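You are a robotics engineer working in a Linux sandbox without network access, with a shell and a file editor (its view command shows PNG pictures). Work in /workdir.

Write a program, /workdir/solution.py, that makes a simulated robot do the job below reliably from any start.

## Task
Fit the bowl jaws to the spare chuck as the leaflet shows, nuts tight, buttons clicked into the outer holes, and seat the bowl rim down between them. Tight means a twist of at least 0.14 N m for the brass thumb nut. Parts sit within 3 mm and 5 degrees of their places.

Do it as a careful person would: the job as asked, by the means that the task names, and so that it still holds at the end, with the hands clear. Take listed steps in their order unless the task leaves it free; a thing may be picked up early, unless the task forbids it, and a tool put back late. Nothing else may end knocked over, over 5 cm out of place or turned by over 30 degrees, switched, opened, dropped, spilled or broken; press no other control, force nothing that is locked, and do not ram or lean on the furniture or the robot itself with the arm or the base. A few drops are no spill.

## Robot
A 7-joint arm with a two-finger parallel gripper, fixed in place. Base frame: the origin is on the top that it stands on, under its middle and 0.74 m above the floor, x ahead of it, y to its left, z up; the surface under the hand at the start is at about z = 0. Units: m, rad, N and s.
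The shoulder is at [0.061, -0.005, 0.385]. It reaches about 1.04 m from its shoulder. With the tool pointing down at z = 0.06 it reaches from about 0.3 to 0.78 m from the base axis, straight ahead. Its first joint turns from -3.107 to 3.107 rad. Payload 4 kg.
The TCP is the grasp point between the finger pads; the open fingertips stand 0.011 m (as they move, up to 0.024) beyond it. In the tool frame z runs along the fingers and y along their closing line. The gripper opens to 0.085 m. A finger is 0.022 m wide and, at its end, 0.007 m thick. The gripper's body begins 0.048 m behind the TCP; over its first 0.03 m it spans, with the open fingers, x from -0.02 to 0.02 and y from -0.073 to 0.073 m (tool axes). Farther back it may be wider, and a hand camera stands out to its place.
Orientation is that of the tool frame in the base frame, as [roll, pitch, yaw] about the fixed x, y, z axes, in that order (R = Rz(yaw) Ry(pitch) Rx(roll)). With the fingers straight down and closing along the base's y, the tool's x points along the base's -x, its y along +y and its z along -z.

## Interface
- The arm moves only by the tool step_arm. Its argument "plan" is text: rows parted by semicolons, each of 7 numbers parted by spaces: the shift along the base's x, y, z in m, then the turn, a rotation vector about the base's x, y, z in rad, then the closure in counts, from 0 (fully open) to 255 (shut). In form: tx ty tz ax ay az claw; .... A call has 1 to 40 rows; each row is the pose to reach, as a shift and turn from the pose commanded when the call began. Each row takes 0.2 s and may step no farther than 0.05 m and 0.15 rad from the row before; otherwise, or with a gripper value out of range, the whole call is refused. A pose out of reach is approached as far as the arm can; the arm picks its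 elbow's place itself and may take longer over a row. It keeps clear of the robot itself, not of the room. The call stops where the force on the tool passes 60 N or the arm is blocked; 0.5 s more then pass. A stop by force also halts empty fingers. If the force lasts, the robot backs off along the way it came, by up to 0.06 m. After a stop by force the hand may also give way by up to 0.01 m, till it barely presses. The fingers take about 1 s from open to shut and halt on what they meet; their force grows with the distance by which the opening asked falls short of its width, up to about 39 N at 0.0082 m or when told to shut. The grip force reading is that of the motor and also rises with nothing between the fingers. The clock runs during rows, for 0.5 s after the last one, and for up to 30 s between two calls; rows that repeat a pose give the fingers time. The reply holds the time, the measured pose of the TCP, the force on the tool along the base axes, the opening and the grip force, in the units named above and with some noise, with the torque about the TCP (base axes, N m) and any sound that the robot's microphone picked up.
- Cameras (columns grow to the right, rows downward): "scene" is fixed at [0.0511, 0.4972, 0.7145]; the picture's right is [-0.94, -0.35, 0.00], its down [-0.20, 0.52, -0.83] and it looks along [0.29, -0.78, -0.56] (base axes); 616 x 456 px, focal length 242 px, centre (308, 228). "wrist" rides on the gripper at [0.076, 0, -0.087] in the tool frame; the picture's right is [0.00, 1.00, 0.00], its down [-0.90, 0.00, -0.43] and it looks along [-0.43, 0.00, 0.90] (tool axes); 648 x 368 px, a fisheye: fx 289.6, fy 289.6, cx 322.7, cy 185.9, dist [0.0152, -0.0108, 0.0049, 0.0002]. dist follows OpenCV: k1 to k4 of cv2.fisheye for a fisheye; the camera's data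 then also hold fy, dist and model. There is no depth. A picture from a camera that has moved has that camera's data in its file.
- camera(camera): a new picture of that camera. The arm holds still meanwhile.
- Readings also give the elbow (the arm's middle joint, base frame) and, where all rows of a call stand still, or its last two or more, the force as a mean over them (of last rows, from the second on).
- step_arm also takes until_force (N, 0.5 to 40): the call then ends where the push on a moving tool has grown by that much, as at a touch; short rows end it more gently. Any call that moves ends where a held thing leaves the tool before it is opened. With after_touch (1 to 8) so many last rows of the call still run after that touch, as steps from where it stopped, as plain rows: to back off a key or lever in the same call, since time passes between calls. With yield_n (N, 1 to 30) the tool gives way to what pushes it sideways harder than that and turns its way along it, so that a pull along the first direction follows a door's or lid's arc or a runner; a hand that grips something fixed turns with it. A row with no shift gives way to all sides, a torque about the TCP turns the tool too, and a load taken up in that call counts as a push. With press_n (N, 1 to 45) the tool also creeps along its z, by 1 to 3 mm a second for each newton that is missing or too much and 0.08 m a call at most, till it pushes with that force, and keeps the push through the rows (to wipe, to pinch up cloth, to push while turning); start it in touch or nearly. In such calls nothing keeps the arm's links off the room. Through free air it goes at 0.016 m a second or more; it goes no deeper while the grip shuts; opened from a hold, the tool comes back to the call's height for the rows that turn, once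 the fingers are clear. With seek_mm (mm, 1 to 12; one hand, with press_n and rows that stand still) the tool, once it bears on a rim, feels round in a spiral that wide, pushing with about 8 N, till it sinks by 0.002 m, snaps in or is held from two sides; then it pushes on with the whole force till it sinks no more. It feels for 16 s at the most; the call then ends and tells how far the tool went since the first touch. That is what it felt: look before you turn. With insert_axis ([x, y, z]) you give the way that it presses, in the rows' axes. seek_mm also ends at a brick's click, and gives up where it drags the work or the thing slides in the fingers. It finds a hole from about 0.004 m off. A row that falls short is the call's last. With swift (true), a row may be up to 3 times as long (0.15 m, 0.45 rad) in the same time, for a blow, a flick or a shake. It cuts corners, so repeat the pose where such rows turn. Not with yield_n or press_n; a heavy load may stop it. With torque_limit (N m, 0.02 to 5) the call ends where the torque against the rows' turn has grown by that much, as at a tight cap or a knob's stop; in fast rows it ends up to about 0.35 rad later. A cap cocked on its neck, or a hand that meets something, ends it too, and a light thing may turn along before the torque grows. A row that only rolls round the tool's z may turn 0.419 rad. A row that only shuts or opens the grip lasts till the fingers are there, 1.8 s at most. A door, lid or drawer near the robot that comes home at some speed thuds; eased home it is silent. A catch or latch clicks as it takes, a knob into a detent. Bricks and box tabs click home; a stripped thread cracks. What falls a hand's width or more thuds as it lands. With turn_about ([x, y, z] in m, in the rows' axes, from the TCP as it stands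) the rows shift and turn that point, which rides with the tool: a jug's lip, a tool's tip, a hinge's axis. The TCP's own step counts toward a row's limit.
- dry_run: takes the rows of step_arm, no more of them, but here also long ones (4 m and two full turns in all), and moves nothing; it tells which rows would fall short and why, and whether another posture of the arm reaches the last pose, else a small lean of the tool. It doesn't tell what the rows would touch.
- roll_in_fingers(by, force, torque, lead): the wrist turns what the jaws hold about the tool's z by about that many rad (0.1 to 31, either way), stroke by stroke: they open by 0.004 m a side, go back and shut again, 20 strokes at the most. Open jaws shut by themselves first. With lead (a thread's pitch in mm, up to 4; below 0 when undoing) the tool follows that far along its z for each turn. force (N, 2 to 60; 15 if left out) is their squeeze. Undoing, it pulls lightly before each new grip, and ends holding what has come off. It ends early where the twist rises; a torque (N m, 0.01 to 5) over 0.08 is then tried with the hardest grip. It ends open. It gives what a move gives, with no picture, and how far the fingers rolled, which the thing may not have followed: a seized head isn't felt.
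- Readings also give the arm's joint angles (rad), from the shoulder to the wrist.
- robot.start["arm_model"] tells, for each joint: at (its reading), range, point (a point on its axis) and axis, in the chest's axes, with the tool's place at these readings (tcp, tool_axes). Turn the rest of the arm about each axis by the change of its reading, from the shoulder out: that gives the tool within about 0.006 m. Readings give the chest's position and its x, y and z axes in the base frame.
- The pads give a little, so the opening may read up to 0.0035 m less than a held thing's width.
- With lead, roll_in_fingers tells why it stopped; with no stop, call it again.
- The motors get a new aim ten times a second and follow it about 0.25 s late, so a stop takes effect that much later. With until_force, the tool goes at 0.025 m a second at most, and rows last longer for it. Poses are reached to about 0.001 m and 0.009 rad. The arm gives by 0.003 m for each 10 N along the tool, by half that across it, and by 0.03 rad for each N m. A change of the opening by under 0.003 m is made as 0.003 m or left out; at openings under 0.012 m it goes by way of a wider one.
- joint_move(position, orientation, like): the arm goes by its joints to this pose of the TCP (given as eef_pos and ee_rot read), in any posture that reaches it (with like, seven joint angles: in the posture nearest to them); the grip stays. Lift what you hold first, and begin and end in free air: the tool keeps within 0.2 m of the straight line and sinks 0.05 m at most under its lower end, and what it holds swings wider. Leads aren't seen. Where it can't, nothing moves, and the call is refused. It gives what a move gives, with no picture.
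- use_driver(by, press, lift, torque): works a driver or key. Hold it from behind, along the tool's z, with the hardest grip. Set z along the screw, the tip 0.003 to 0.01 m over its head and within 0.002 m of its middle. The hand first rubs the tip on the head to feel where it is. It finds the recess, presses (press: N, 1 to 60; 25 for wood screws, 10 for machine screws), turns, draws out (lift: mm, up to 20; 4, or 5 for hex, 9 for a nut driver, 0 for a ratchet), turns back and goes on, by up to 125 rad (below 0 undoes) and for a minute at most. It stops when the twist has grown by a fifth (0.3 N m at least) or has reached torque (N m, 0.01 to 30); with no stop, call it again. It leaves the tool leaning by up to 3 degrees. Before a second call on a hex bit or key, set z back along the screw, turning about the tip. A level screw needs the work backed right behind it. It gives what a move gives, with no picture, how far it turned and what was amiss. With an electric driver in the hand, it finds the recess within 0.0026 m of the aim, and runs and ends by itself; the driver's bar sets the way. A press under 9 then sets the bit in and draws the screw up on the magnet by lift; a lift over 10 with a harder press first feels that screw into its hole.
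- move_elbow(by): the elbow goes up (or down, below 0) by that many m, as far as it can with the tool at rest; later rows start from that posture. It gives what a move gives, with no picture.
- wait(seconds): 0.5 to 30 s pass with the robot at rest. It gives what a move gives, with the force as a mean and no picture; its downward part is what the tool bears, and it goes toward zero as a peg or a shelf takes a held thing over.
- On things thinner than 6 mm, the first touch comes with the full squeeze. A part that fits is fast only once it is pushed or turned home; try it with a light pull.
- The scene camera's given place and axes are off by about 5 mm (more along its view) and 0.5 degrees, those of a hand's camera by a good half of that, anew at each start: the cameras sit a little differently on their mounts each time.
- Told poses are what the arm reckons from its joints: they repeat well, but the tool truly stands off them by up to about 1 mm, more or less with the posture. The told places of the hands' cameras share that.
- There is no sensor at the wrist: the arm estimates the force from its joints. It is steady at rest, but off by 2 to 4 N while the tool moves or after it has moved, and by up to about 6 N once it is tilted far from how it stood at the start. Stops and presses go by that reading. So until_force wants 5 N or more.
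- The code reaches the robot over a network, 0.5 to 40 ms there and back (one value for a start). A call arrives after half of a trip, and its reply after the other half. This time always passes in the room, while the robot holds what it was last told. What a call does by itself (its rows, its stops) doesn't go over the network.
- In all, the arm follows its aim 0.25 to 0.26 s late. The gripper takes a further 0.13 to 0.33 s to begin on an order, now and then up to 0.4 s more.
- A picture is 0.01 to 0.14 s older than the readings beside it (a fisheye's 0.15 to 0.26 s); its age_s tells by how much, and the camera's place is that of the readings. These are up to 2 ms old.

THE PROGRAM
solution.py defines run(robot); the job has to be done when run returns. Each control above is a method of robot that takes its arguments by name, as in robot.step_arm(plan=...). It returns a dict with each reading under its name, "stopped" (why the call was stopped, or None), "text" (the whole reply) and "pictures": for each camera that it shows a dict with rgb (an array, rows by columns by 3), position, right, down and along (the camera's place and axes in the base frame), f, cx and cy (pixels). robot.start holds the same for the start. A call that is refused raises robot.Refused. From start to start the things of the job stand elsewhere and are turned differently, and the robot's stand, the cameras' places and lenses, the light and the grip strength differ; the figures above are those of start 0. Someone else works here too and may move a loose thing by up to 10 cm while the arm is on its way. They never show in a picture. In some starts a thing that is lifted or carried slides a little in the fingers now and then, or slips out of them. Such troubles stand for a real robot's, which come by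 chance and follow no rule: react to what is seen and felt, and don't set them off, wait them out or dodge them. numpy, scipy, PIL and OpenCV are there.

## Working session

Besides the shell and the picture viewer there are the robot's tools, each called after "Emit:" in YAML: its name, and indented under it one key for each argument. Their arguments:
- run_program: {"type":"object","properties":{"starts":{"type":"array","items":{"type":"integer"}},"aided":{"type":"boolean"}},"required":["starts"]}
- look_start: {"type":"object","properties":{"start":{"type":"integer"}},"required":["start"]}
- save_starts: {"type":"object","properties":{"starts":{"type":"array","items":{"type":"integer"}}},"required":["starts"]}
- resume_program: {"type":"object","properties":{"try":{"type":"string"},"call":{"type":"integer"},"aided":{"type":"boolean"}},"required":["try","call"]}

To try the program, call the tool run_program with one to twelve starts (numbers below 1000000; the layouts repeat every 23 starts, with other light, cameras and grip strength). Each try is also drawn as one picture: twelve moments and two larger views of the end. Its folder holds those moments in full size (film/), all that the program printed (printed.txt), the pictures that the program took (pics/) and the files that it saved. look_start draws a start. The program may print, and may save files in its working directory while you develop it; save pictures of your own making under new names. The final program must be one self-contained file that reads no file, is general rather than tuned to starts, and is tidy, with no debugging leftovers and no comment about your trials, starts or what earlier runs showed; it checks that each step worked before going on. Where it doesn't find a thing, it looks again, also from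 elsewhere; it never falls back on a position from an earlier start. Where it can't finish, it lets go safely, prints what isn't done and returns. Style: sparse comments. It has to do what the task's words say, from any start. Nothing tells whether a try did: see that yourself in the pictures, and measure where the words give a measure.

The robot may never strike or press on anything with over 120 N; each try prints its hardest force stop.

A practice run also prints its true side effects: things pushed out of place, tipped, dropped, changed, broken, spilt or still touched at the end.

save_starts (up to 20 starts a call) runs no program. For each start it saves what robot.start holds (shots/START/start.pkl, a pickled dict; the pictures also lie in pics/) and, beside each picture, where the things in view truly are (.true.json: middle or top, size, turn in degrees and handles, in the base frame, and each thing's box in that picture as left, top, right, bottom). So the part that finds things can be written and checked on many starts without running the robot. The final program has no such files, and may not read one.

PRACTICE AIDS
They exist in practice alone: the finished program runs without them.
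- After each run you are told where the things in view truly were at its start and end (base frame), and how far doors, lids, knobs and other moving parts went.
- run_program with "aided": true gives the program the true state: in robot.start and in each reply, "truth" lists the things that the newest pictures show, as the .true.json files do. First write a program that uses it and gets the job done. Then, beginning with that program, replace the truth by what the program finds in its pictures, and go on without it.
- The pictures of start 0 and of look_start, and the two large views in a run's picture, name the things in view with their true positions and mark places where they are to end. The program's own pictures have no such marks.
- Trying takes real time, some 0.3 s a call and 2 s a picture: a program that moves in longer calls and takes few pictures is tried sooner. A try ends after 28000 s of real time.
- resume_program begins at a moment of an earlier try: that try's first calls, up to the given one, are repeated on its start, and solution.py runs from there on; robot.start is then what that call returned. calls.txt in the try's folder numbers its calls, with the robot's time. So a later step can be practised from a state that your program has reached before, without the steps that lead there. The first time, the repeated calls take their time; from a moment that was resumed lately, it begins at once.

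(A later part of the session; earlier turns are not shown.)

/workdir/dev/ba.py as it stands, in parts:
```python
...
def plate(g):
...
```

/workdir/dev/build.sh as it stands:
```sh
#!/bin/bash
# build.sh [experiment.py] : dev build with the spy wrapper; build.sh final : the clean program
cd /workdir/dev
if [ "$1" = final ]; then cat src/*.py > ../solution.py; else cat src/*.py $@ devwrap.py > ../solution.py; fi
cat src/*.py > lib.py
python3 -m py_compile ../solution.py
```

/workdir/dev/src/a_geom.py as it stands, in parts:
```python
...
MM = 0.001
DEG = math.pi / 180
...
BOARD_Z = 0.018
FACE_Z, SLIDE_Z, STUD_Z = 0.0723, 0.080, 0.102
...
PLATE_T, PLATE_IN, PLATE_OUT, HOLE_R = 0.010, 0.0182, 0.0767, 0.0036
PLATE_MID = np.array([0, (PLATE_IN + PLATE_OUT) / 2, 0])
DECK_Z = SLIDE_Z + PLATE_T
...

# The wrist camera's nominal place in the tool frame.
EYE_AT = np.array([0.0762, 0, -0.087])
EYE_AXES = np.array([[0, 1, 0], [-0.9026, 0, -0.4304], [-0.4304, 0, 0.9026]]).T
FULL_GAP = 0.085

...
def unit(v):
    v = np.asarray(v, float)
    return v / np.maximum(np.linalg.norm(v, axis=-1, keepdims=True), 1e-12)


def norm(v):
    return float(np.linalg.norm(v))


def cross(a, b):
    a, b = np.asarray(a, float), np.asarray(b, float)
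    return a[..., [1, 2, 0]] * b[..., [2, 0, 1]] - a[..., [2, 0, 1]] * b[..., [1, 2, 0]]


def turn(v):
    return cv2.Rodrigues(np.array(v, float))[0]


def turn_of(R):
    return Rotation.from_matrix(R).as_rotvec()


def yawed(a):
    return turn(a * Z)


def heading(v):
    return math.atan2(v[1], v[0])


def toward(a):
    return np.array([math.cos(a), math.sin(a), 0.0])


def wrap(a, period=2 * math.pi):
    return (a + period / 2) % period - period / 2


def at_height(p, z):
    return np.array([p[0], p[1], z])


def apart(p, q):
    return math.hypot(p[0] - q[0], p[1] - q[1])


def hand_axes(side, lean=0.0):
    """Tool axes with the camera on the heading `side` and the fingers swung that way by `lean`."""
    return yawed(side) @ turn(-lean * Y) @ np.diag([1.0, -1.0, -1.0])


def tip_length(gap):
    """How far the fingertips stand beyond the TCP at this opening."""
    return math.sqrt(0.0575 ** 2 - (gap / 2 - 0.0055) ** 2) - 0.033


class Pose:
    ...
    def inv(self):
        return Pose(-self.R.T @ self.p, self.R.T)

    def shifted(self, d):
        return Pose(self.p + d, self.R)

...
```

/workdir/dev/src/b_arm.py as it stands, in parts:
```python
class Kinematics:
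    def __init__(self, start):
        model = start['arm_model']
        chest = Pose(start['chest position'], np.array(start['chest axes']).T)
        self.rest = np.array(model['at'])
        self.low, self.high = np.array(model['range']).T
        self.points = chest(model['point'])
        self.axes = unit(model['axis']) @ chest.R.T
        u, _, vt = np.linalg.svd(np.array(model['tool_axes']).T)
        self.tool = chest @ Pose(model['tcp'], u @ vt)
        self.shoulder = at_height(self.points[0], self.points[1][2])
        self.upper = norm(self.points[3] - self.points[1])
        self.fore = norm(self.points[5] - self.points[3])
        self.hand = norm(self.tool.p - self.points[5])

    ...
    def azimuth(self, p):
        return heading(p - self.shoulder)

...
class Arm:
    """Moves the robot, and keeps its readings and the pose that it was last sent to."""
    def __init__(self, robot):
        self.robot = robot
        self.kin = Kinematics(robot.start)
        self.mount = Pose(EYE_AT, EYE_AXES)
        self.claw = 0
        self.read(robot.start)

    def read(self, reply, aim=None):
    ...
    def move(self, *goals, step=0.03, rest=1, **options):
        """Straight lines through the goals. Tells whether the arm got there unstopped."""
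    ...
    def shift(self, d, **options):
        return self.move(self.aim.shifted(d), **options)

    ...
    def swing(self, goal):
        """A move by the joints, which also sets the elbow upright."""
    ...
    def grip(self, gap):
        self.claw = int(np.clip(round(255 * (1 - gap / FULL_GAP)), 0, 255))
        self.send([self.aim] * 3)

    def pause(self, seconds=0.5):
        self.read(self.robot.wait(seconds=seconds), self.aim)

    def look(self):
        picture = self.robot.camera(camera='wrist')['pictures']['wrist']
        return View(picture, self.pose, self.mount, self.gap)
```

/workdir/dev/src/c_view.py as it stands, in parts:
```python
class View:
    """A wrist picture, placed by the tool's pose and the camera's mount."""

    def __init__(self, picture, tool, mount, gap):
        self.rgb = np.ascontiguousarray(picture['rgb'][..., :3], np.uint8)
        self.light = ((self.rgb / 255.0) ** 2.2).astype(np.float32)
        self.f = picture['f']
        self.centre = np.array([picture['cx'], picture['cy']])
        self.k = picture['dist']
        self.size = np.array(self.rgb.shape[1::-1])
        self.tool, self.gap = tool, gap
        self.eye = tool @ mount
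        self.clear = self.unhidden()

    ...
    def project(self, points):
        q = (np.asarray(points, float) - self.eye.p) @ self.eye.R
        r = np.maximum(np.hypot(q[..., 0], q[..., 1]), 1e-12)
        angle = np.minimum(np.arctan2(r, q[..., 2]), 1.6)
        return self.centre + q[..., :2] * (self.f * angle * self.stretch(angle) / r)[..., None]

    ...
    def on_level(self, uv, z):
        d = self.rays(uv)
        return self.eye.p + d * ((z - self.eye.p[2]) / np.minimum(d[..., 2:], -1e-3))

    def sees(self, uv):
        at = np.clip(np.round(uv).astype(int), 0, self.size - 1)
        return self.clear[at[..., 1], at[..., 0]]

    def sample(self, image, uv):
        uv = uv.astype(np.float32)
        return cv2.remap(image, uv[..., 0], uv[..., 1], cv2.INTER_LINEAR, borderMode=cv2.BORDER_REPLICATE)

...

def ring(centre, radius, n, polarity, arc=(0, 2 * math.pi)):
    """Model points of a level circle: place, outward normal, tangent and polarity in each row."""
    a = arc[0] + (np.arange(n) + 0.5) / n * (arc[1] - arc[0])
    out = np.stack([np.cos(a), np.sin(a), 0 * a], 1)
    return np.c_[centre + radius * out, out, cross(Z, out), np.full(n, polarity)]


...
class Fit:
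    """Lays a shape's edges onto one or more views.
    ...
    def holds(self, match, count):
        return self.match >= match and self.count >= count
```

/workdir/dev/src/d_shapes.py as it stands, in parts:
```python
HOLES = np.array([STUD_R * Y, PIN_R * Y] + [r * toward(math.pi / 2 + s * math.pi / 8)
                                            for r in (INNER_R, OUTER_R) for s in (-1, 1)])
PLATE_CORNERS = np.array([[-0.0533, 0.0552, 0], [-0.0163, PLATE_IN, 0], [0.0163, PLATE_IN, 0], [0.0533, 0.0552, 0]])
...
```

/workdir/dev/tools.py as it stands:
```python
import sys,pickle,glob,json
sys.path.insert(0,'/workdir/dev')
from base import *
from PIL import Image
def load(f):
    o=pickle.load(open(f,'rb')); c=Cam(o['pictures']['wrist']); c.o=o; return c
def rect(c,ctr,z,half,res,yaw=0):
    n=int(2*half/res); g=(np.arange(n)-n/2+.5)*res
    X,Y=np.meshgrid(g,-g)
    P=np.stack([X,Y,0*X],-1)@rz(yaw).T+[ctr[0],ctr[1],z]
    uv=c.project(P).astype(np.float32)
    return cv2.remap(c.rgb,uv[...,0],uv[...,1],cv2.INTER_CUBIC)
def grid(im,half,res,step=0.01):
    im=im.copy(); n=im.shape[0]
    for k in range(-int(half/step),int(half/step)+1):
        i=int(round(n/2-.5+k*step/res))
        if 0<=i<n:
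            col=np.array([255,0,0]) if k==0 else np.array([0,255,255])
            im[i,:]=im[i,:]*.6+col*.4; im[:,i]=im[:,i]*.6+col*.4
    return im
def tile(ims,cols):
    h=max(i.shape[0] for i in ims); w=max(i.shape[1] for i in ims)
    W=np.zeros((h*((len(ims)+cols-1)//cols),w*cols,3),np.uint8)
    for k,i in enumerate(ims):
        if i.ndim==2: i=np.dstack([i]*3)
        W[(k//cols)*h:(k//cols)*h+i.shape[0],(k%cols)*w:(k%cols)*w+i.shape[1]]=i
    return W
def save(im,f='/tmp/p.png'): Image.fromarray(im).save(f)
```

View /tmp/p.png

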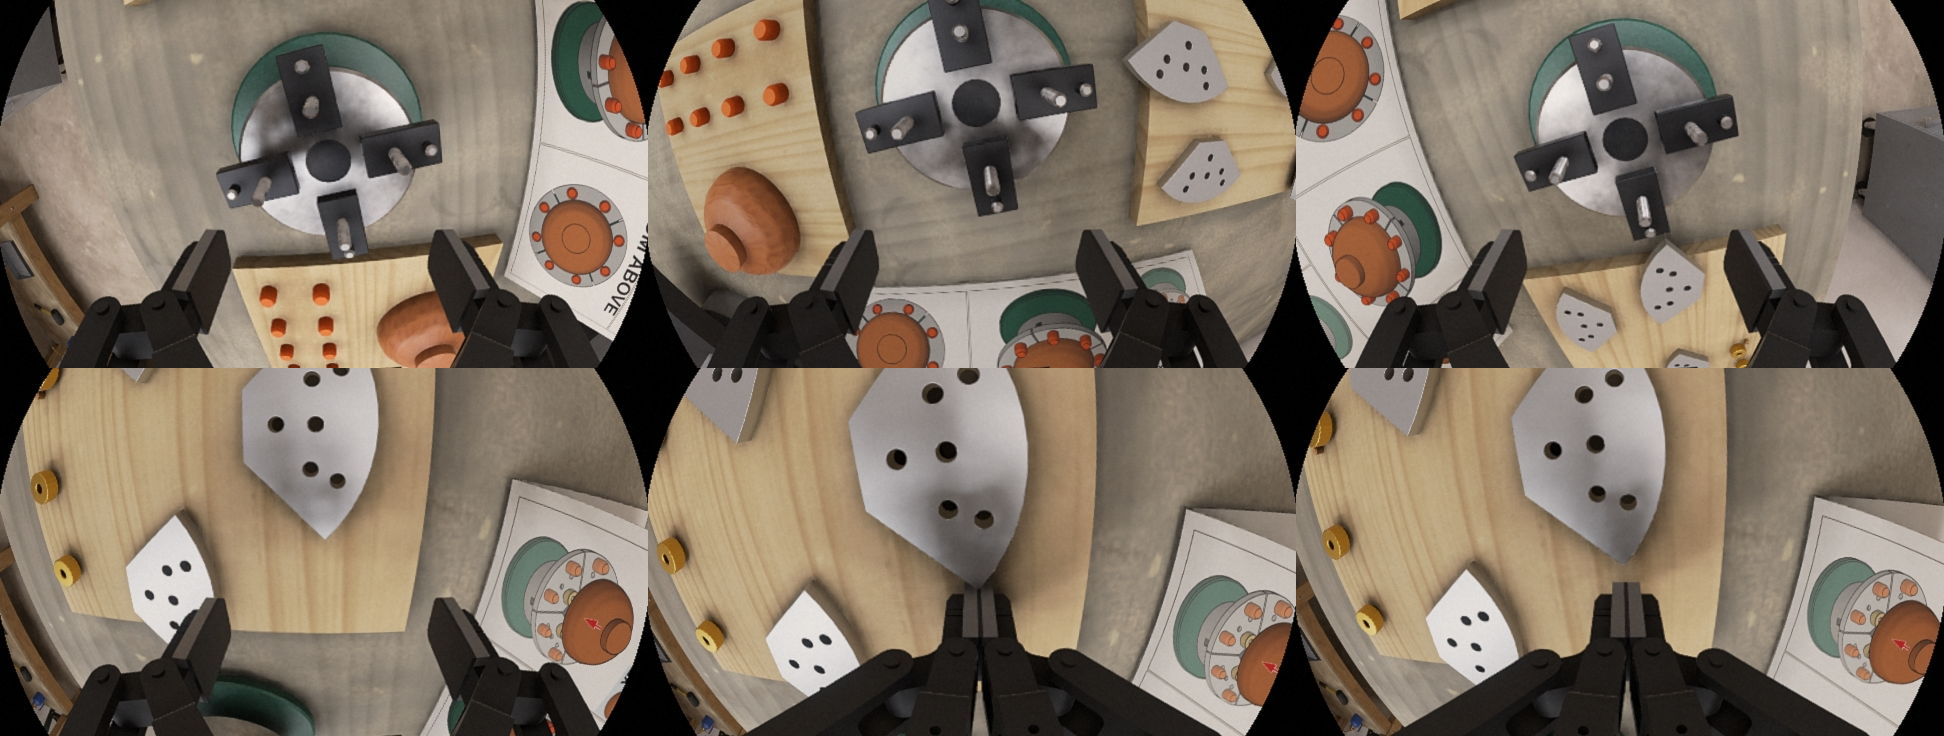

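```bash
cd /workdir/dev; python3 - <<'E'
s=open('src/c_view.py').read()
s=s.replace('''    """A wrist picture, placed by the tool's pose and the camera's mount."""

    def __init__(self, picture, tool, mount, gap):''','''    """A wrist picture, placed by the tool's pose and the camera's true mount."""

    def __init__(self, picture, mount, gap):''')
s=s.replace('''        self.tool, self.gap = tool, gap
        self.eye = tool @ mount
''','''        told = Pose(picture['position'], squared(np.array([picture[k] for k in ('right', 'down', 'along')]).T))
        self.tool, self.gap = told @ NOMINAL_MOUNT.inv(), gap
        self.eye = self.tool @ mount
''')
s=s.replace('''def ring(centre''','''class Plan:
    """A view redrawn as seen from straight above, true to scale at one height."""

    def __init__(self, view, centre, half, cell, z):
        self.cell, self.n = cell, int(2 * half / cell)
        self.corner = at_height(centre, z) - [half, half, 0]
        uv = view.project(self.place(np.stack(np.indices((self.n, self.n))[::-1], -1)))
        self.seen = view.sees(uv)
        self.log = np.log(view.sample(view.light, uv) + 0.004)
        self.shade = self.log.mean(2)

    def place(self, ij):
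        ij = np.asarray(ij, float)
        return self.corner + np.concatenate([ij, 0 * ij[..., :1]], -1) * self.cell

    def peaks(self, score, floor, spacing, most):
        """Places and cells of the best local maxima."""
        k = 2 * int(spacing / self.cell) + 1
        j, i = np.nonzero((score >= cv2.dilate(score, np.ones((k, k), np.uint8))) & (score > floor))
        return [(self.place([i[n], j[n]]), (j[n], i[n])) for n in np.argsort(-score[j, i])[:most]]

    def stencil(self, half, angle):
        """The x and y of a square of cells in a frame turned by this angle."""
        g = np.arange(-int(half / self.cell), int(half / self.cell) + 1) * self.cell
        x, y = np.meshgrid(g, g)
        return x * math.cos(angle) + y * math.sin(angle), y * math.cos(angle) - x * math.sin(angle)

    def mean(self, image, region):
        """The image's mean over the seen part of a sliding region, and the share seen."""
        kernel = (region / region.sum()).astype(np.float32)
        share = cv2.filter2D(self.seen.astype(np.float32), -1, kernel, borderType=cv2.BORDER_CONSTANT)
        total = cv2.filter2D((image * self.seen).astype(np.float32), -1, kernel, borderType=cv2.BORDER_CONSTANT)
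        return total / np.maximum(share, 0.02), share


def ring(centre''')
open('src/c_view.py','w').write(s)
s=open('src/a_geom.py').read()
s=s.replace('''# The wrist camera's nominal place in the tool frame.
EYE_AT = np.array([0.0762, 0, -0.087])
EYE_AXES = np.array([[0, 1, 0], [-0.9026, 0, -0.4304], [-0.4304, 0, 0.9026]]).T
''','')
s=s.replace('''def yawed(a):''','''def squared(M):
    u, _, vt = np.linalg.svd(M)
    return u @ vt


def yawed(a):''')
s+='''

NOMINAL_MOUNT = Pose([0.0762, 0, -0.087], squared(np.array([[0, 1, 0], [-0.9026, 0, -0.4304], [-0.4304, 0, 0.9026]]).T))
'''
open('src/a_geom.py','w').write(s)
s=open('src/b_arm.py').read()
s=s.replace('''        u, _, vt = np.linalg.svd(np.array(model['tool_axes']).T)
        self.tool = chest @ Pose(model['tcp'], u @ vt)''','''        self.tool = chest @ Pose(model['tcp'], squared(np.array(model['tool_axes']).T))''')
s=s.replace("self.mount = Pose(EYE_AT, EYE_AXES)","self.mount = NOMINAL_MOUNT")
s=s.replace("return View(picture, self.pose, self.mount, self.gap)","return View(picture, self.mount, self.gap)")
open('src/b_arm.py','w').write(s)
E
cat > src/e_find.py <<'E'


LEVEL = [0.008, 0.008, 0, 0, 0, 0.15]
FREE = [0.008, 0.008, 0.008, 0.15, 0.15, 0.15]


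def below(view):
    """The middle of what a view shows of the table."""
    return view.on_level(view.centre - [0, 30], 0.0)


def find_chuck(view):
    """The bare chuck, by its cross of dark slides."""
    plan = Plan(view, below(view), 0.55, 2.5 * MM, SLIDE_Z)
    best, best_angle = np.zeros_like(plan.shade), np.zeros_like(plan.shade)
    for angle in np.arange(0, 90, 7.5) * DEG:
        x, y = plan.stencil(0.06, angle)
        r, across = np.hypot(x, y), np.minimum(np.abs(x), np.abs(y))
        slides = ((across < 0.01) & (r > 0.019) & (r < 0.056)) | (r < 0.01)
        face = (across > 0.014) & (r < 0.043)
        (dark, share), (pale, _) = plan.mean(plan.shade, slides), plan.mean(plan.shade, face)
        scatter = sum(plan.mean(plan.shade ** 2, region)[0] for region in (slides, face)) - dark ** 2 - pale ** 2
        score = (pale - dark) / np.sqrt(np.abs(scatter) + 0.1) * (share > 0.75)
        best_angle[score > best] = angle
        best = np.maximum(best, score)
    for place, cell in plan.peaks(best, 0.6, 0.04, 5):
        fit = Fit([view], chuck_shape, Pose(at_height(place, 0), yawed(best_angle[cell])), [0.008] * 3 + [0, 0, 0.15],
                  (4, 3, 2, 1.5, 1.5))
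        if fit.holds(0.65, 180) and abs(fit.pose.p[2]) < 0.025:
            ray = unit(fit.pose(SLIDE_Z * Z) - view.eye.p)
            return Pose(fit.pose.p - ray * fit.pose.p[2] / ray[2], fit.pose.R)
    return None


def dark_spots(view, centre, half, z):
    plan = Plan(view, centre, half, 0.8 * MM, z)
    shade = np.where(plan.seen, plan.shade, -6).astype(np.float32)
    shade = cv2.GaussianBlur(shade, (0, 0), 1.0)
    depth = cv2.morphologyEx(shade, cv2.MORPH_BLACKHAT, cv2.getStructuringElement(cv2.MORPH_ELLIPSE, (17, 17)))
    depth = np.minimum(depth, 1.5)
    score = cv2.GaussianBlur(depth, (0, 0), 2.5) - cv2.GaussianBlur(depth, (0, 0), 5)
    spots = [place for place, cell in plan.peaks(score * plan.seen, 0.07, 3 * MM, 250)]
    return np.array(spots).reshape(-1, 3)


def hole_patterns(spots):
    """Sets of spots that lie as a plate's holes do, in any oblique view. The best come first."""
    xy, found = spots[:, :2], []
    weights = np.c_[HOLES[:, :2], np.ones(6)] @ np.linalg.inv(np.c_[HOLES[[0, 4, 5], :2], np.ones(3)])
    unskew = np.linalg.inv(HOLES[4:, :2] - HOLES[0, :2])
    for i, stud in enumerate(xy):
        near = np.nonzero(np.linalg.norm(xy - stud, axis=1) < 0.056)[0]
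        if len(near) < 5:
            continue
        pairs = np.array([p for p in itertools.permutations(near, 2) if i not in p])
        trios = np.concatenate([np.tile(stud, (len(pairs), 1, 1)), xy[pairs]], 1)
        skew = unskew @ (trios[:, 1:] - stud)
        scale = np.linalg.svd(skew, compute_uv=False)
        sane = (np.linalg.det(skew) > 0) & (scale[:, 1] > 0.4) & (scale[:, 0] > 0.75) & (scale[:, 0] < 1.5)
        gaps = np.linalg.norm((weights @ trios[sane])[:, :, None] - xy[near], axis=3)
        for gap in gaps:
            hit = gap.min(1) < 2.6 * MM
            if hit.sum() >= 5:
                found.append((np.minimum(gap.min(1), 4 * MM).sum(), near[gap.argmin(1)], hit))
    return [(index, hit) for _, index, hit in sorted(found, key=lambda f: f[0])]


def plate_poses(view, places, hit):
    """The poses of a plate whose holes are seen toward these places."""
    rays = unit(places[hit] - view.eye.p)
    ahead = unit(rays.mean(0))
    frame = Pose(view.eye.p, np.array([unit(cross(Y, ahead)), cross(ahead, unit(cross(Y, ahead))), ahead]).T)
    local = rays @ frame.R
    _, turns, shifts, _ = cv2.solvePnPGeneric(HOLES[hit], local[:, :2] / local[:, 2:], np.eye(3), None,
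                                              flags=cv2.SOLVEPNP_IPPE)
    return [frame @ Pose(t.ravel(), turn(r)) for r, t in zip(turns, shifts) if np.all(np.isfinite(r))]


def laid_flat(view, plate, z):
    middle = view.on_level(view.project(plate(PLATE_MID)), z)
    tips = view.on_level(view.project(plate(PLATE_CORNERS[[0, 3]])), z)
    R = yawed(heading(tips[1] - tips[0]))
    return Pose(middle - R @ PLATE_MID, R)


def find_plates(view, centre, half, z=BOARD_Z + PLATE_T):
    """Fits of the plates that this view shows, flat or leaning."""
    spots = dark_spots(view, centre, half, z)
    fits, used = [], set()
    for index, hit in hole_patterns(spots)[:40]:
        if used & set(index[hit]):
            continue
        poses = plate_poses(view, spots[index], hit)
        tries = [Fit([view], plate_shape, p, [0.01, 0.01, 0.01, 0.2, 0.2, 0.2], (3, 3, 2, 1.5, 1.5))
                 for p in poses if p.R[2, 2] > 0.5 and -0.02 < p(PLATE_MID)[2] < z + 0.05]
        fit = max(tries, key=lambda f: f.match, default=None)
        if fit and fit.holds(0.7, 130):
            fits.append(fit)
            used |= set(index[hit])
    return fits
E
cat >> tools.py <<'E'
import importlib, lib as L
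def view(f, mount=None):
    o=pickle.load(open(f,'rb'))
    if 'pic' in o:
        m=mount or (L.Pose(*o['mount']) if o.get('mount') else L.NOMINAL_MOUNT)
        v=L.View(o['pic'],m,o['state']['finger_gap']); v.o=o
    else:
        st=o.get('state',o); v=L.View(o['pictures']['wrist'],mount or L.NOMINAL_MOUNT,st['finger_gap']); v.o=o
    return v
def draw(v,items,s=1,im=None):
    im=cv2.resize(v.rgb,None,fx=s,fy=s,interpolation=cv2.INTER_CUBIC) if im is None else im
    for shape,pose in items:
        rows=shape(pose.inv()(v.eye.p)); uv=v.project(pose(rows[:,:3]))
        for p,k in zip(uv,v.sees(uv)):
            q=np.round((p+.5)*s-.5).astype(int)
            if 0<=q[0]<im.shape[1] and 0<=q[1]<im.shape[0]: im[q[1],q[0]]=(255,0,0) if k else (0,0,255)
    return im
np.set_printoptions(precision=4, suppress=True, linewidth=200)
E
./build.sh ex3.py; python3 - <<'E'
from tools import *
import time
for s in list(range(24))+[28,46,500]:
    v=view(f'/workdir/shots/{s}/start.pkl')
    T=json.load(open(f'/workdir/shots/{s}/pics/000_wrist.true.json'))['things']
    t=time.time(); c=L.find_chuck(v); t1=time.time()
    tc=[x for x in T if x['name']=='spare chuck']
    out=f"{s} "+(f"chuck err {((c.p-tc[0]['centre'])[:2]*1000).round(1)} {L.wrap(math.degrees(L.heading(c.R[:,0]))-tc[0]['yaw'],90):.1f}" if c and tc else f'chuck {c is not None} truth {tc[0]["box"] if tc else None}')
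    tp=[x for x in T if x['name']=='jaw plate']
    fits=L.find_plates(v,tp[0]['centre'],0.25) if tp else []
    print(out,len(tp),[(round(f.match,2),round(math.degrees(f.pose.tilt)),int(1000*min(np.linalg.norm(f.pose(L.PLATE_MID)-[0,0,.005]-x['centre']) for x in tp))) for f in fits],round(t1-t,1),round(time.time()-t1,1))
E
```

```text
0 chuck err [-2.9  5.1] 0.4 4 [(0.97, 1, 6), (0.99, 1, 5)] 0.6 0.2
1 chuck err [-1.8  0.1] 0.4 4 [(0.98, 1, 2), (1.0, 1, 1), (0.98, 15, 2), (1.0, 1, 2)] 0.6 0.2
2 chuck err [0.1 4.8] -0.5 4 [(1.0, 17, 13), (1.0, 1, 12), (1.0, 1, 10), (0.97, 1, 9)] 0.6 0.1
3 chuck err [-1.9 -5.7] 0.0 4 [(1.0, 1, 10), (0.97, 2, 13), (1.0, 15, 9)] 0.6 0.2
4 chuck err [1.2 1.1] 0.0 4 [(0.98, 1, 4), (1.0, 1, 4), (0.99, 0, 5)] 0.6 0.2
5 chuck err [-5.9  1.4] -0.4 4 [] 0.6 0.1
6 chuck err [-3.1 -0.7] -0.2 4 [(0.98, 0, 2), (0.98, 1, 4), (0.98, 1, 1)] 0.6 0.1
7 chuck err [-2.1 -3.6] -0.3 4 [(0.97, 1, 8), (0.92, 22, 20)] 0.6 0.2
8 chuck err [ 0.2 -4.2] 0.2 4 [(1.0, 1, 6), (1.0, 0, 7), (1.0, 0, 6), (0.99, 2, 21)] 0.6 0.2
9 chuck err [-4.1 -4.8] -0.4 4 [(1.0, 2, 11), (1.0, 1, 6), (1.0, 0, 5)] 0.6 0.1
10 chuck err [1.4 5.3] 0.0 4 [(1.0, 1, 4), (0.99, 1, 5), (0.9, 1, 13), (1.0, 1, 5)] 0.6 0.2
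11 chuck err [-3.4 -0.7] -0.5 4 [(1.0, 1, 5), (0.99, 0, 4), (1.0, 0, 6), (0.94, 1, 16)] 0.6 0.1
12 chuck False truth [386, 174, 470, 257] 4 [(0.99, 1, 4), (0.98, 1, 1), (0.78, 15, 8), (0.99, 2, 4)] 0.6 0.1
13 chuck False truth [412, 207, 488, 268] 4 [(0.98, 1, 7), (0.98, 1, 9), (0.97, 1, 6), (0.99, 1, 9)] 0.6 0.1
14 chuck err [-0.4 -0.5] -0.2 4 [(1.0, 1, 4), (0.99, 1, 3), (0.99, 2, 5), (0.98, 1, 2)] 0.6 0.2
15 chuck err [-4.  -5.1] -0.5 4 [(0.97, 1, 6), (0.98, 1, 7), (0.95, 3, 14)] 0.6 0.1
16 chuck err [-2.4 -0.1] 0.4 4 [(0.99, 1, 5), (0.97, 0, 4), (0.97, 19, 15)] 0.6 0.1
17 chuck err [-1.8 -2.1] 0.7 4 [(1.0, 1, 4), (1.0, 24, 4), (0.97, 1, 2)] 0.6 0.1
18 chuck err [0.7 1.7] 0.4 4 [(0.99, 1, 4), (0.99, 0, 4)] 0.6 0.2
19 chuck err [-1.2  1.5] -0.4 4 [(1.0, 1, 4), (1.0, 1, 4), (0.96, 1, 9)] 0.6 0.1
20 chuck err [-0.1 -0. ] -0.2 4 [(0.92, 2, 5), (0.96, 1, 9)] 0.6 0.1
21 chuck err [ 2.1 -2.9] 0.2 4 [(0.98, 1, 4), (0.98, 1, 6), (1.0, 1, 6)] 0.6 0.2
22 chuck err [-0.6 -2.6] 0.5 4 [(1.0, 0, 2), (1.0, 1, 3), (1.0, 1, 3)] 0.6 0.3
23 chuck err [-1.3  1.8] 0.0 4 [(0.99, 1, 5), (0.99, 1, 3)] 0.6 0.1
28 chuck err [ 0.8 -0.5] -0.3 4 [(0.96, 1, 0), (0.98, 0, 5), (0.98, 30, 5)] 0.6 0.1
46 chuck err [-2.6 -0.2] 0.2 4 [(0.98, 2, 13), (1.0, 0, 6), (0.99, 1, 4)] 0.6 0.2
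500 chuck err [-0.3 -1.5] 0.3 4 [(0.98, 1, 3), (1.0, 0, 2)] 0.6 0.2
```

```bash
cd /workdir/dev; cat > exlib.py <<'E'


def calibrate(arm):
    arm.swing(Pose(arm.kin.shoulder * [1, 1, 0] + 0.42 * toward(-0.26) + 0.34 * Z, hand_axes(-0.26, 0.44))); arm.pause()
    chuck = find_chuck(arm.look())
    az = arm.kin.azimuth(chuck.p)
    views = []
    for side, h, off, lat in ((0, 0.22, 0.03, 0), (-2.3, 0.135, 0.04, 0.0), (-0.8, 0.14, 0.03, 0.07), (0.8, 0.14, 0.04, -0.07), (2.3, 0.135, 0.03, 0)):
        goal = Pose(at_height(chuck.p, h) - off * toward(az + side) + lat * toward(az + side + math.pi / 2), hand_axes(az + side))
        arm.swing(goal); arm.pause()
        views.append(arm.look())
    fit = Fit(views, chuck_shape, chuck, [0.01, 0.01, 0, 0, 0, 0.1], (10, 8, 6, 4, 2.5, 1.5, 1.5), mount=arm.mount)
    arm.mount, chuck = fit.mount, fit.pose
    print('cal', fit.match, fit.count, fit.mount.p, turn_of(NOMINAL_MOUNT.R.T @ fit.mount.R), chuck.p, heading(chuck.R[:, 0]))
    return chuck


def inhand(arm, held):
    v = arm.look()
    fit = Fit([v], plate_shape, v.tool @ held, [0.01, 0.01, 0.01, 0.1, 0.1, 0.1])
    held = v.tool.inv() @ fit.pose
    print('held', round(fit.match, 2), fit.count, held(PLATE_MID), turn_of(held.R @ np.diag([-1, 1, -1])), arm.gap, 'told diff', v.tool.p - arm.pose.p, turn_of(v.tool.R @ arm.pose.R.T))
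    return held, v
E
cat > ex4.py <<'E'


def run(robot):
    arm = Arm(robot)
    chuck = calibrate(arm)
    seats = [chuck @ Pose(DECK_Z * Z, yawed(k * math.pi / 2)) for k in range(4)]
    for guess in ([0.584, -0.26, 0.028], [0.623, -0.167, 0.028]):
        side = -45 * DEG
        arm.shift(0.04 * Z)
        arm.swing(Pose(np.array(guess) + 0.15 * Z, hand_axes(side)))
        for h in (0.08, 0.04, 0.04):
            arm.move(Pose(np.array(guess) + h * Z - 0.01 * toward(side), hand_axes(side)), rest=2)
            v = arm.look()
            fit = min(find_plates(v, guess, 0.15), key=lambda f: apart(f.pose(PLATE_MID), guess))
            plate = fit.pose
            guess = plate(PLATE_MID)
            print('plate', fit.match, fit.count, plate(PLATE_MID), turn_of(plate.R))
            side = heading(plate.R[:, 0]) - math.pi
        grasp = Pose(at_height(plate(PLATE_MID), BOARD_Z + 0.0015 + tip_length(0.0585)), hand_axes(side))
        arm.grip(0.072)
        arm.move(grasp.shifted(0.02 * Z), grasp, step=0.01)
        held = arm.pose.inv() @ plate
        print('expected', held(PLATE_MID))
        arm.grip(0)
        held, v = inhand(arm, held)
        arm.shift(0.03 * Z, step=0.01, rest=2)
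        held, v = inhand(arm, held)
        arm.move(Pose(at_height(arm.aim.p, 0.17), arm.aim.R))
        seat = min(seats, key=lambda s: norm(turn_of((s @ held.inv()).R @ arm.pose.R.T)))
        seats.remove(seat)
        goal = seat @ held.inv()
        arm.swing(goal.shifted(0.06 * Z))
        arm.move(goal.shifted(0.027 * Z), step=0.01, rest=2)
        held, v = inhand(arm, held)
        goal = seat @ held.inv()
        print('miss', v.tool.p - goal.p, turn_of(v.tool.R @ goal.R.T))
        arm.shift(at_height(goal.p - v.tool.p, 0), rest=2)
        held, v = inhand(arm, held)
        goal = seat @ held.inv()
        print('miss', v.tool.p - goal.p, turn_of(v.tool.R @ goal.R.T))
        arm.shift(-0.031 * Z, step=0.002, until_force=6, rest=0)
        print('down', arm.pose.p - goal.p, arm.stopped, arm.force)
        held, v = inhand(arm, held)
        if arm.pose.p[2] - goal.p[2] > 0.002:
            return
        arm.grip(0.068)
        arm.shift(0.04 * Z, step=0.01, rest=2)
        fit = Fit([arm.look()], plate_shape, seat, [0.01, 0.01, 0.01, 0.1, 0.1, 0.1])
        d = seat.inv() @ fit.pose
        print('seated', fit.match, fit.count, d.p, turn_of(d.R), seat(HOLES))
        arm.grip(0.085)
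E
./build.sh exlib.py ex4.py
```

```text
(no output)
```

Emit:
run_program:
  starts: [0]
  aided: true

```text
start 0: the program crashed; ended at 53 s after 24 calls; force stops 0; side effects: none; picture: runs/009_start0/film.png
truly, at the start (base frame, m): spare chuck middle [0.5, -0.064, 0.051], turned 139.0 degrees; jaw plate middle [0.751, -0.285, 0.023], turned 135.0 degrees; jaw plate middle [0.623, -0.167, 0.023], turned 126.0 degrees; jaw plate middle [0.725, -0.415, 0.021], turned 12.0 degrees; jaw plate middle [0.584, -0.26, 0.023], turned 135.0 degrees; turned bowl middle [0.285, 0.042, 0.046], turned 131.0 degrees; brass thumb nut middle [0.824, -0.244, 0.025], turned 135.0 degrees; rubber button middle [0.455, 0.091, 0.022], turned 131.0 degrees; rubber button middle [0.422, 0.129, 0.022], turned 131.0 degrees; brass thumb nut middle [0.781, -0.218, 0.025], turned -97.0 degrees; rubber button middle [0.389, 0.166, 0.022], turned 131.0 degrees; rubber button middle [0.357, 0.204, 0.022], turned 131.0 degrees; brass thumb nut middle [0.739, -0.159, 0.025], turned 135.0 degrees; rubber button middle [0.417, 0.058, 0.022], turned 131.0 degrees; rubber button middle [0.385, 0.096, 0.022], turned 131.0 degrees; brass thumb nut middle [0.696, -0.117, 0.025], turned 135.0 degrees
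truly, at the end (base frame, m): spare chuck middle [0.5, -0.064, 0.051], turned 139.0 degrees; jaw plate middle [0.751, -0.285, 0.023], turned 135.0 degrees; jaw plate middle [0.623, -0.167, 0.023], turned 126.0 degrees; jaw plate middle [0.662, -0.303, 0.023], turned 133.0 degrees; turned bowl middle [0.285, 0.042, 0.046], turned 131.0 degrees; brass thumb nut middle [0.824, -0.244, 0.025], turned 135.0 degrees; rubber button middle [0.422, 0.129, 0.022], turned 131.0 degrees; brass thumb nut middle [0.781, -0.218, 0.025], turned -97.0 degrees; rubber button middle [0.389, 0.166, 0.022], turned 131.0 degrees; rubber button middle [0.357, 0.204, 0.022], turned 131.0 degrees; brass thumb nut middle [0.739, -0.159, 0.025], turned 135.0 degrees; brass thumb nut middle [0.696, -0.117, 0.025], turned 135.0 degrees; rubber button middle [0.352, 0.134, 0.022], turned 131.0 degrees; rubber button middle [0.319, 0.171, 0.022], turned 131.0 degrees; jaw board middle [0.689, -0.251, 0.013], turned 135.0 degrees; bowl jaws leaflet middle [0.315, -0.273, 0.133], turned 133.0 degrees
[18] cal 0.9164619164619164 1628 [ 0.0725 -0.0029 -0.0821] [ 0.0004  0.0002 -0.0008] [ 0.5004 -0.0633  0.    ] 0.8627633537820764
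[22] plate 1.0 210 [ 0.5844 -0.2596  0.0281] [-0.0024 -0.0046  2.3557]
Traceback (most recent call last):
  File "solution.py", line 712, in run
    _run(spy)
    ~~~~^^^^^
  File "solution.py", line 616, in run
    fit = min(find_plates(v, guess, 0.15), key=lambda f: apart(f.pose(PLATE_MID), guess))
ValueError: min() iterable argument is empty
```

```bash
cd /workdir; ls; ls dev dev/src runs; cat dev/build.sh; cat dev/devwrap.py; wc -l dev/src/*.py
```

```text
__pycache__
dev
pics
runs
shots
showtruth.py
solution.py
start0
dev:
G0.pkl
arm0.py
ba.py
base.py
build.sh
devwrap.py
ex1.py
ex2.py
ex3.py
ex4.py
exlib.py
lib.py
src
tools.py

dev/src:
a_geom.py
b_arm.py
c_view.py
d_shapes.py
e_find.py

runs:
002_start1
004_start0
005_start0
006_start0
008_start0
009_start0
#!/bin/bash
# build.sh [experiment.py] : dev build with the spy wrapper; build.sh final : the clean program
cd /workdir/dev
if [ "$1" = final ]; then cat src/*.py > ../solution.py; else cat src/*.py $@ devwrap.py > ../solution.py; fi
cat src/*.py > lib.py
python3 -m py_compile ../solution.py


import pickle as _pickle
_run = run


class _Spy:
    def __init__(self, robot):
        self._r, self.start, self.Refused, self._n, self._k = robot, robot.start, robot.Refused, 0, 0
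        self._last = robot.start
        self._log = open('log.txt', 'w')

    def __getattr__(self, name):
        def call(**kw):
            self._k += 1
            o = getattr(self._r, name)(**kw)
            short = {k: v for k, v in kw.items() if k != 'plan'}
            if 'plan' in kw:
                rows = kw['plan'].split(';')
                short['rows'] = (len(rows), rows[-1])
            if name == 'camera':
                pic = o['pictures'][kw['camera']]
                _pickle.dump(dict(pic=pic, state={k: v for k, v in self._last.items() if k not in ('pictures', 'truth')}, truth=o.get('truth'),
                                  mount=(_ARM[0].mount.p, _ARM[0].mount.R) if _ARM else None), open('v%04d_%s.pkl' % (self._k, kw['camera']), 'wb'))
                self.truth = o.get('truth')
                self._log.write('%d camera %s\n' % (self._k, kw['camera']))
            else:
                if 'eef_pos' in o:
                    self._last = o
                text = ' | '.join(l for l in o['text'].split('\n') if not l.startswith(('chest', 'elbow', 'joints allow', 'truth')))
                self._log.write('%d %s %s\n     -> %s\n' % (self._k, name, short, text))
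            self._log.flush()
            return o
        return call


_ARM = []
_init = Arm.__init__


def _init2(self, robot):
    _init(self, robot)
    _ARM[:] = [self]


Arm.__init__ = _init2


def run(robot):
    import builtins
    spy = _Spy(robot)
    _print = builtins.print

    def both(*a, **k):
        _print('[%d]' % spy._k, *a, **k)
        _print('##', *a, file=spy._log)
    globals()['print'] = both
    np.set_printoptions(precision=4, suppress=True, linewidth=200)
    _run(spy)
  118 dev/src/a_geom.py
  145 dev/src/b_arm.py
  195 dev/src/c_view.py
   21 dev/src/d_shapes.py
  100 dev/src/e_find.py
  579 total
```

```bash
cd /workdir/dev; cat src/a_geom.py src/b_arm.py
```

```text
"""Fits four jaw plates, four thumb nuts, eight buttons and a bowl to the spare chuck."""
import itertools
import math

import cv2
import numpy as np
from scipy.ndimage import gaussian_filter1d
from scipy.spatial.transform import Rotation

X, Y, Z = np.eye(3)
MM = 0.001
DEG = math.pi / 180

# The parts, in metres. A plate's origin is the chuck's axis in its top face, y along its slide.
BOARD_Z = 0.018
FACE_Z, SLIDE_Z, STUD_Z = 0.0723, 0.080, 0.102
STUD_R, PIN_R, INNER_R, OUTER_R = 0.033, 0.050, 0.052, 0.065
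PLATE_T, PLATE_IN, PLATE_OUT, HOLE_R = 0.010, 0.0182, 0.0767, 0.0036
PLATE_MID = np.array([0, (PLATE_IN + PLATE_OUT) / 2, 0])
DECK_Z = SLIDE_Z + PLATE_T
NUT_R, NUT_H = 0.0105, 0.014
BUTTON_R, BUTTON_H, STEM = 0.008, 0.016, 0.009
BOWL_R, BOWL_H, FOOT_R = 0.056, 0.056, 0.022

FULL_GAP = 0.085


class Failed(Exception):
    """A step could not be done."""


def unit(v):
    v = np.asarray(v, float)
    return v / np.maximum(np.linalg.norm(v, axis=-1, keepdims=True), 1e-12)


def norm(v):
    return float(np.linalg.norm(v))


def cross(a, b):
    a, b = np.asarray(a, float), np.asarray(b, float)
    return a[..., [1, 2, 0]] * b[..., [2, 0, 1]] - a[..., [2, 0, 1]] * b[..., [1, 2, 0]]


def turn(v):
    return cv2.Rodrigues(np.array(v, float))[0]


def turn_of(R):
    return Rotation.from_matrix(R).as_rotvec()


def squared(M):
    u, _, vt = np.linalg.svd(M)
    return u @ vt


def yawed(a):
    return turn(a * Z)


def heading(v):
    return math.atan2(v[1], v[0])


def toward(a):
    return np.array([math.cos(a), math.sin(a), 0.0])


def wrap(a, period=2 * math.pi):
    return (a + period / 2) % period - period / 2


def at_height(p, z):
    return np.array([p[0], p[1], z])


def apart(p, q):
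    return math.hypot(p[0] - q[0], p[1] - q[1])


def hand_axes(side, lean=0.0):
    """Tool axes with the camera on the heading `side` and the fingers swung that way by `lean`."""
    return yawed(side) @ turn(-lean * Y) @ np.diag([1.0, -1.0, -1.0])


def tip_length(gap):
    """How far the fingertips stand beyond the TCP at this opening."""
    return math.sqrt(0.0575 ** 2 - (gap / 2 - 0.0055) ** 2) - 0.033


class Pose:
    def __init__(self, p, R=None):
        self.p = np.array(p, float)
        self.R = np.eye(3) if R is None else np.array(R, float)

    def __call__(self, points):
        return np.asarray(points, float) @ self.R.T + self.p

    def __matmul__(self, other):
        return Pose(self(other.p), self.R @ other.R)

    def inv(self):
        return Pose(-self.R.T @ self.p, self.R.T)

    def shifted(self, d):
        return Pose(self.p + d, self.R)

    def blend(self, other, s):
        return Pose(self.p + s * (other.p - self.p), turn(s * turn_of(other.R @ self.R.T)) @ self.R)

    @property
    def tilt(self):
        return math.acos(min(1.0, abs(self.R[2, 2])))


NOMINAL_MOUNT = Pose([0.0762, 0, -0.087], squared(np.array([[0, 1, 0], [-0.9026, 0, -0.4304], [-0.4304, 0, 0.9026]]).T))


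class Kinematics:
    def __init__(self, start):
        model = start['arm_model']
        chest = Pose(start['chest position'], np.array(start['chest axes']).T)
        self.rest = np.array(model['at'])
        self.low, self.high = np.array(model['range']).T
        self.points = chest(model['point'])
        self.axes = unit(model['axis']) @ chest.R.T
        self.tool = chest @ Pose(model['tcp'], squared(np.array(model['tool_axes']).T))
        self.shoulder = at_height(self.points[0], self.points[1][2])
        self.upper = norm(self.points[3] - self.points[1])
        self.fore = norm(self.points[5] - self.points[3])
        self.hand = norm(self.tool.p - self.points[5])

    def forward(self, q):
        R, t = np.eye(3), np.zeros(3)
        points, axes = [], []
        for point, axis, angle in zip(self.points, self.axes, q - self.rest):
            points.append(R @ point + t)
            axes.append(R @ axis)
            R = R @ turn(axis * angle)
            t = points[-1] - R @ point
        return Pose(t, R) @ self.tool, np.array(points), np.array(axes)

    def azimuth(self, p):
        return heading(p - self.shoulder)

    def span(self, pose):
        return norm(pose.p - pose.R[:, 2] * self.hand - self.shoulder)

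    def in_span(self, pose):
        return 0.256 < self.span(pose) < self.upper + self.fore - 0.008

    def solve(self, pose, q):
        """Joint angles for this pose near q, with the third joint kept."""
        q, free = q.copy(), [0, 1, 3, 4, 5, 6]
        for _ in range(25):
            now, points, axes = self.forward(q)
            miss = np.r_[pose.p - now.p, 0.3 * turn_of(pose.R @ now.R.T)]
            if norm(miss) < 3e-4:
                q[6] = wrap(q[6])
                return q
            J = np.c_[cross(axes, now.p - points), 0.3 * axes].T[:, free]
            step = np.linalg.solve(J.T @ J + 1e-5 * np.eye(6), J.T @ miss)
            q[free] += step * min(1.0, 0.5 / np.abs(step).max())
        return None

    def posture(self, pose):
        """An elbow-up posture with room in every joint, or None."""
        if not self.in_span(pose):
            return None
        wrist = pose.p - pose.R[:, 2] * self.hand - self.shoulder
        a, b, d = self.upper, self.fore, norm(wrist)
        bend = math.pi - math.acos((a * a + b * b - d * d) / (2 * a * b))
        lift = math.acos(wrist[2] / d) - math.acos((a * a + d * d - b * b) / (2 * a * d))
        swing = heading(wrist)
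        pitch = math.pi - math.asin(np.clip(pose.R[:, 2] @ toward(swing), -1, 1))
        seed = np.array([swing, lift, 0, bend, 0, pitch - lift - bend, wrap(heading(pose.R[:, 0]) - swing)])
        for swivel in (0, 0.3, -0.3, 0.6, -0.6):
            seed[2] = swivel
            q = self.solve(pose, seed)
            room = np.array([0.1, 0.1, 0.1, 0.02, 0.1, 0.05, 0.12])
            if q is not None and np.all(q > self.low + room) and np.all(q < self.high - room):
                return q
        return None


class Arm:
    """Moves the robot, and keeps its readings and the pose that it was last sent to."""

    def __init__(self, robot):
        self.robot = robot
        self.kin = Kinematics(robot.start)
        self.mount = NOMINAL_MOUNT
        self.claw = 0
        self.read(robot.start)

    def read(self, reply, aim=None):
        self.reply = reply
        self.pose = Pose(reply['eef_pos'], Rotation.from_euler('xyz', reply['ee_rot']).as_matrix())
        self.q = np.array(reply['joint angles'], float)
        self.gap = reply['finger_gap']
        self.force = np.array(reply['contact_force'], float)
        self.stopped = reply['stopped']
        self.text = reply['text']
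        self.aim = aim if aim is not None and not self.stopped else self.pose
        if norm(self.aim.p - self.pose.p) > 2 * MM + 0.4 * MM * norm(self.force):
            self.aim = self.pose

    def send(self, poses, **options):
        rows = (np.r_[p.p - self.aim.p, turn_of(p.R @ self.aim.R.T)] for p in poses)
        plan = '; '.join(' '.join('%.5f' % v for v in row) + ' %d' % self.claw for row in rows)
        self.read(self.robot.step_arm(plan=plan, **options), None if 'press_n' in options else poses[-1])

    def path(self, goals, step):
        poses, last = [], self.aim
        for goal in goals:
            n = max(1, math.ceil(max(norm(goal.p - last.p) / step, norm(turn_of(goal.R @ last.R.T)) / 0.12)))
            poses += [last.blend(goal, (i + 1) / n) for i in range(n)]
            last = goal
        return poses

    def move(self, *goals, step=0.03, rest=1, **options):
        """Straight lines through the goals. Tells whether the arm got there unstopped."""
        poses = self.path(goals, step) + [goals[-1]] * rest
        for i in range(0, len(poses), 40):
            self.send(poses[i:i + 40], **options)
            if self.stopped:
                return False
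        return True

    def shift(self, d, **options):
        return self.move(self.aim.shifted(d), **options)

    def settle(self, goal, within=0.15 * MM):
        """Brings the measured pose onto the goal."""
        for _ in range(4):
            miss, twist = goal.p - self.pose.p, turn_of(goal.R @ self.pose.R.T)
            if norm(miss[:2]) < within and abs(miss[2]) < 0.5 * MM and norm(twist) < 0.005:
                break
            self.move(Pose(self.aim.p + miss, turn(twist) @ self.aim.R), step=0.01)

    def swing(self, goal):
        """A move by the joints, which also sets the elbow upright."""
        q = self.kin.posture(goal)
        if q is None:
            raise Failed('a pose is out of reach')
        rpy = Rotation.from_matrix(goal.R).as_euler('xyz')
        try:
            self.read(self.robot.joint_move(position=goal.p.tolist(), orientation=rpy.tolist(), like=q.tolist()), goal)
        except self.robot.Refused as why:
            raise Failed('a move was refused: %s' % why)

    def grip(self, gap):
        self.claw = int(np.clip(round(255 * (1 - gap / FULL_GAP)), 0, 255))
        self.send([self.aim] * 3)

    def pause(self, seconds=0.5):
        self.read(self.robot.wait(seconds=seconds), self.aim)

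    def look(self):
        picture = self.robot.camera(camera='wrist')['pictures']['wrist']
        return View(picture, self.mount, self.gap)
```

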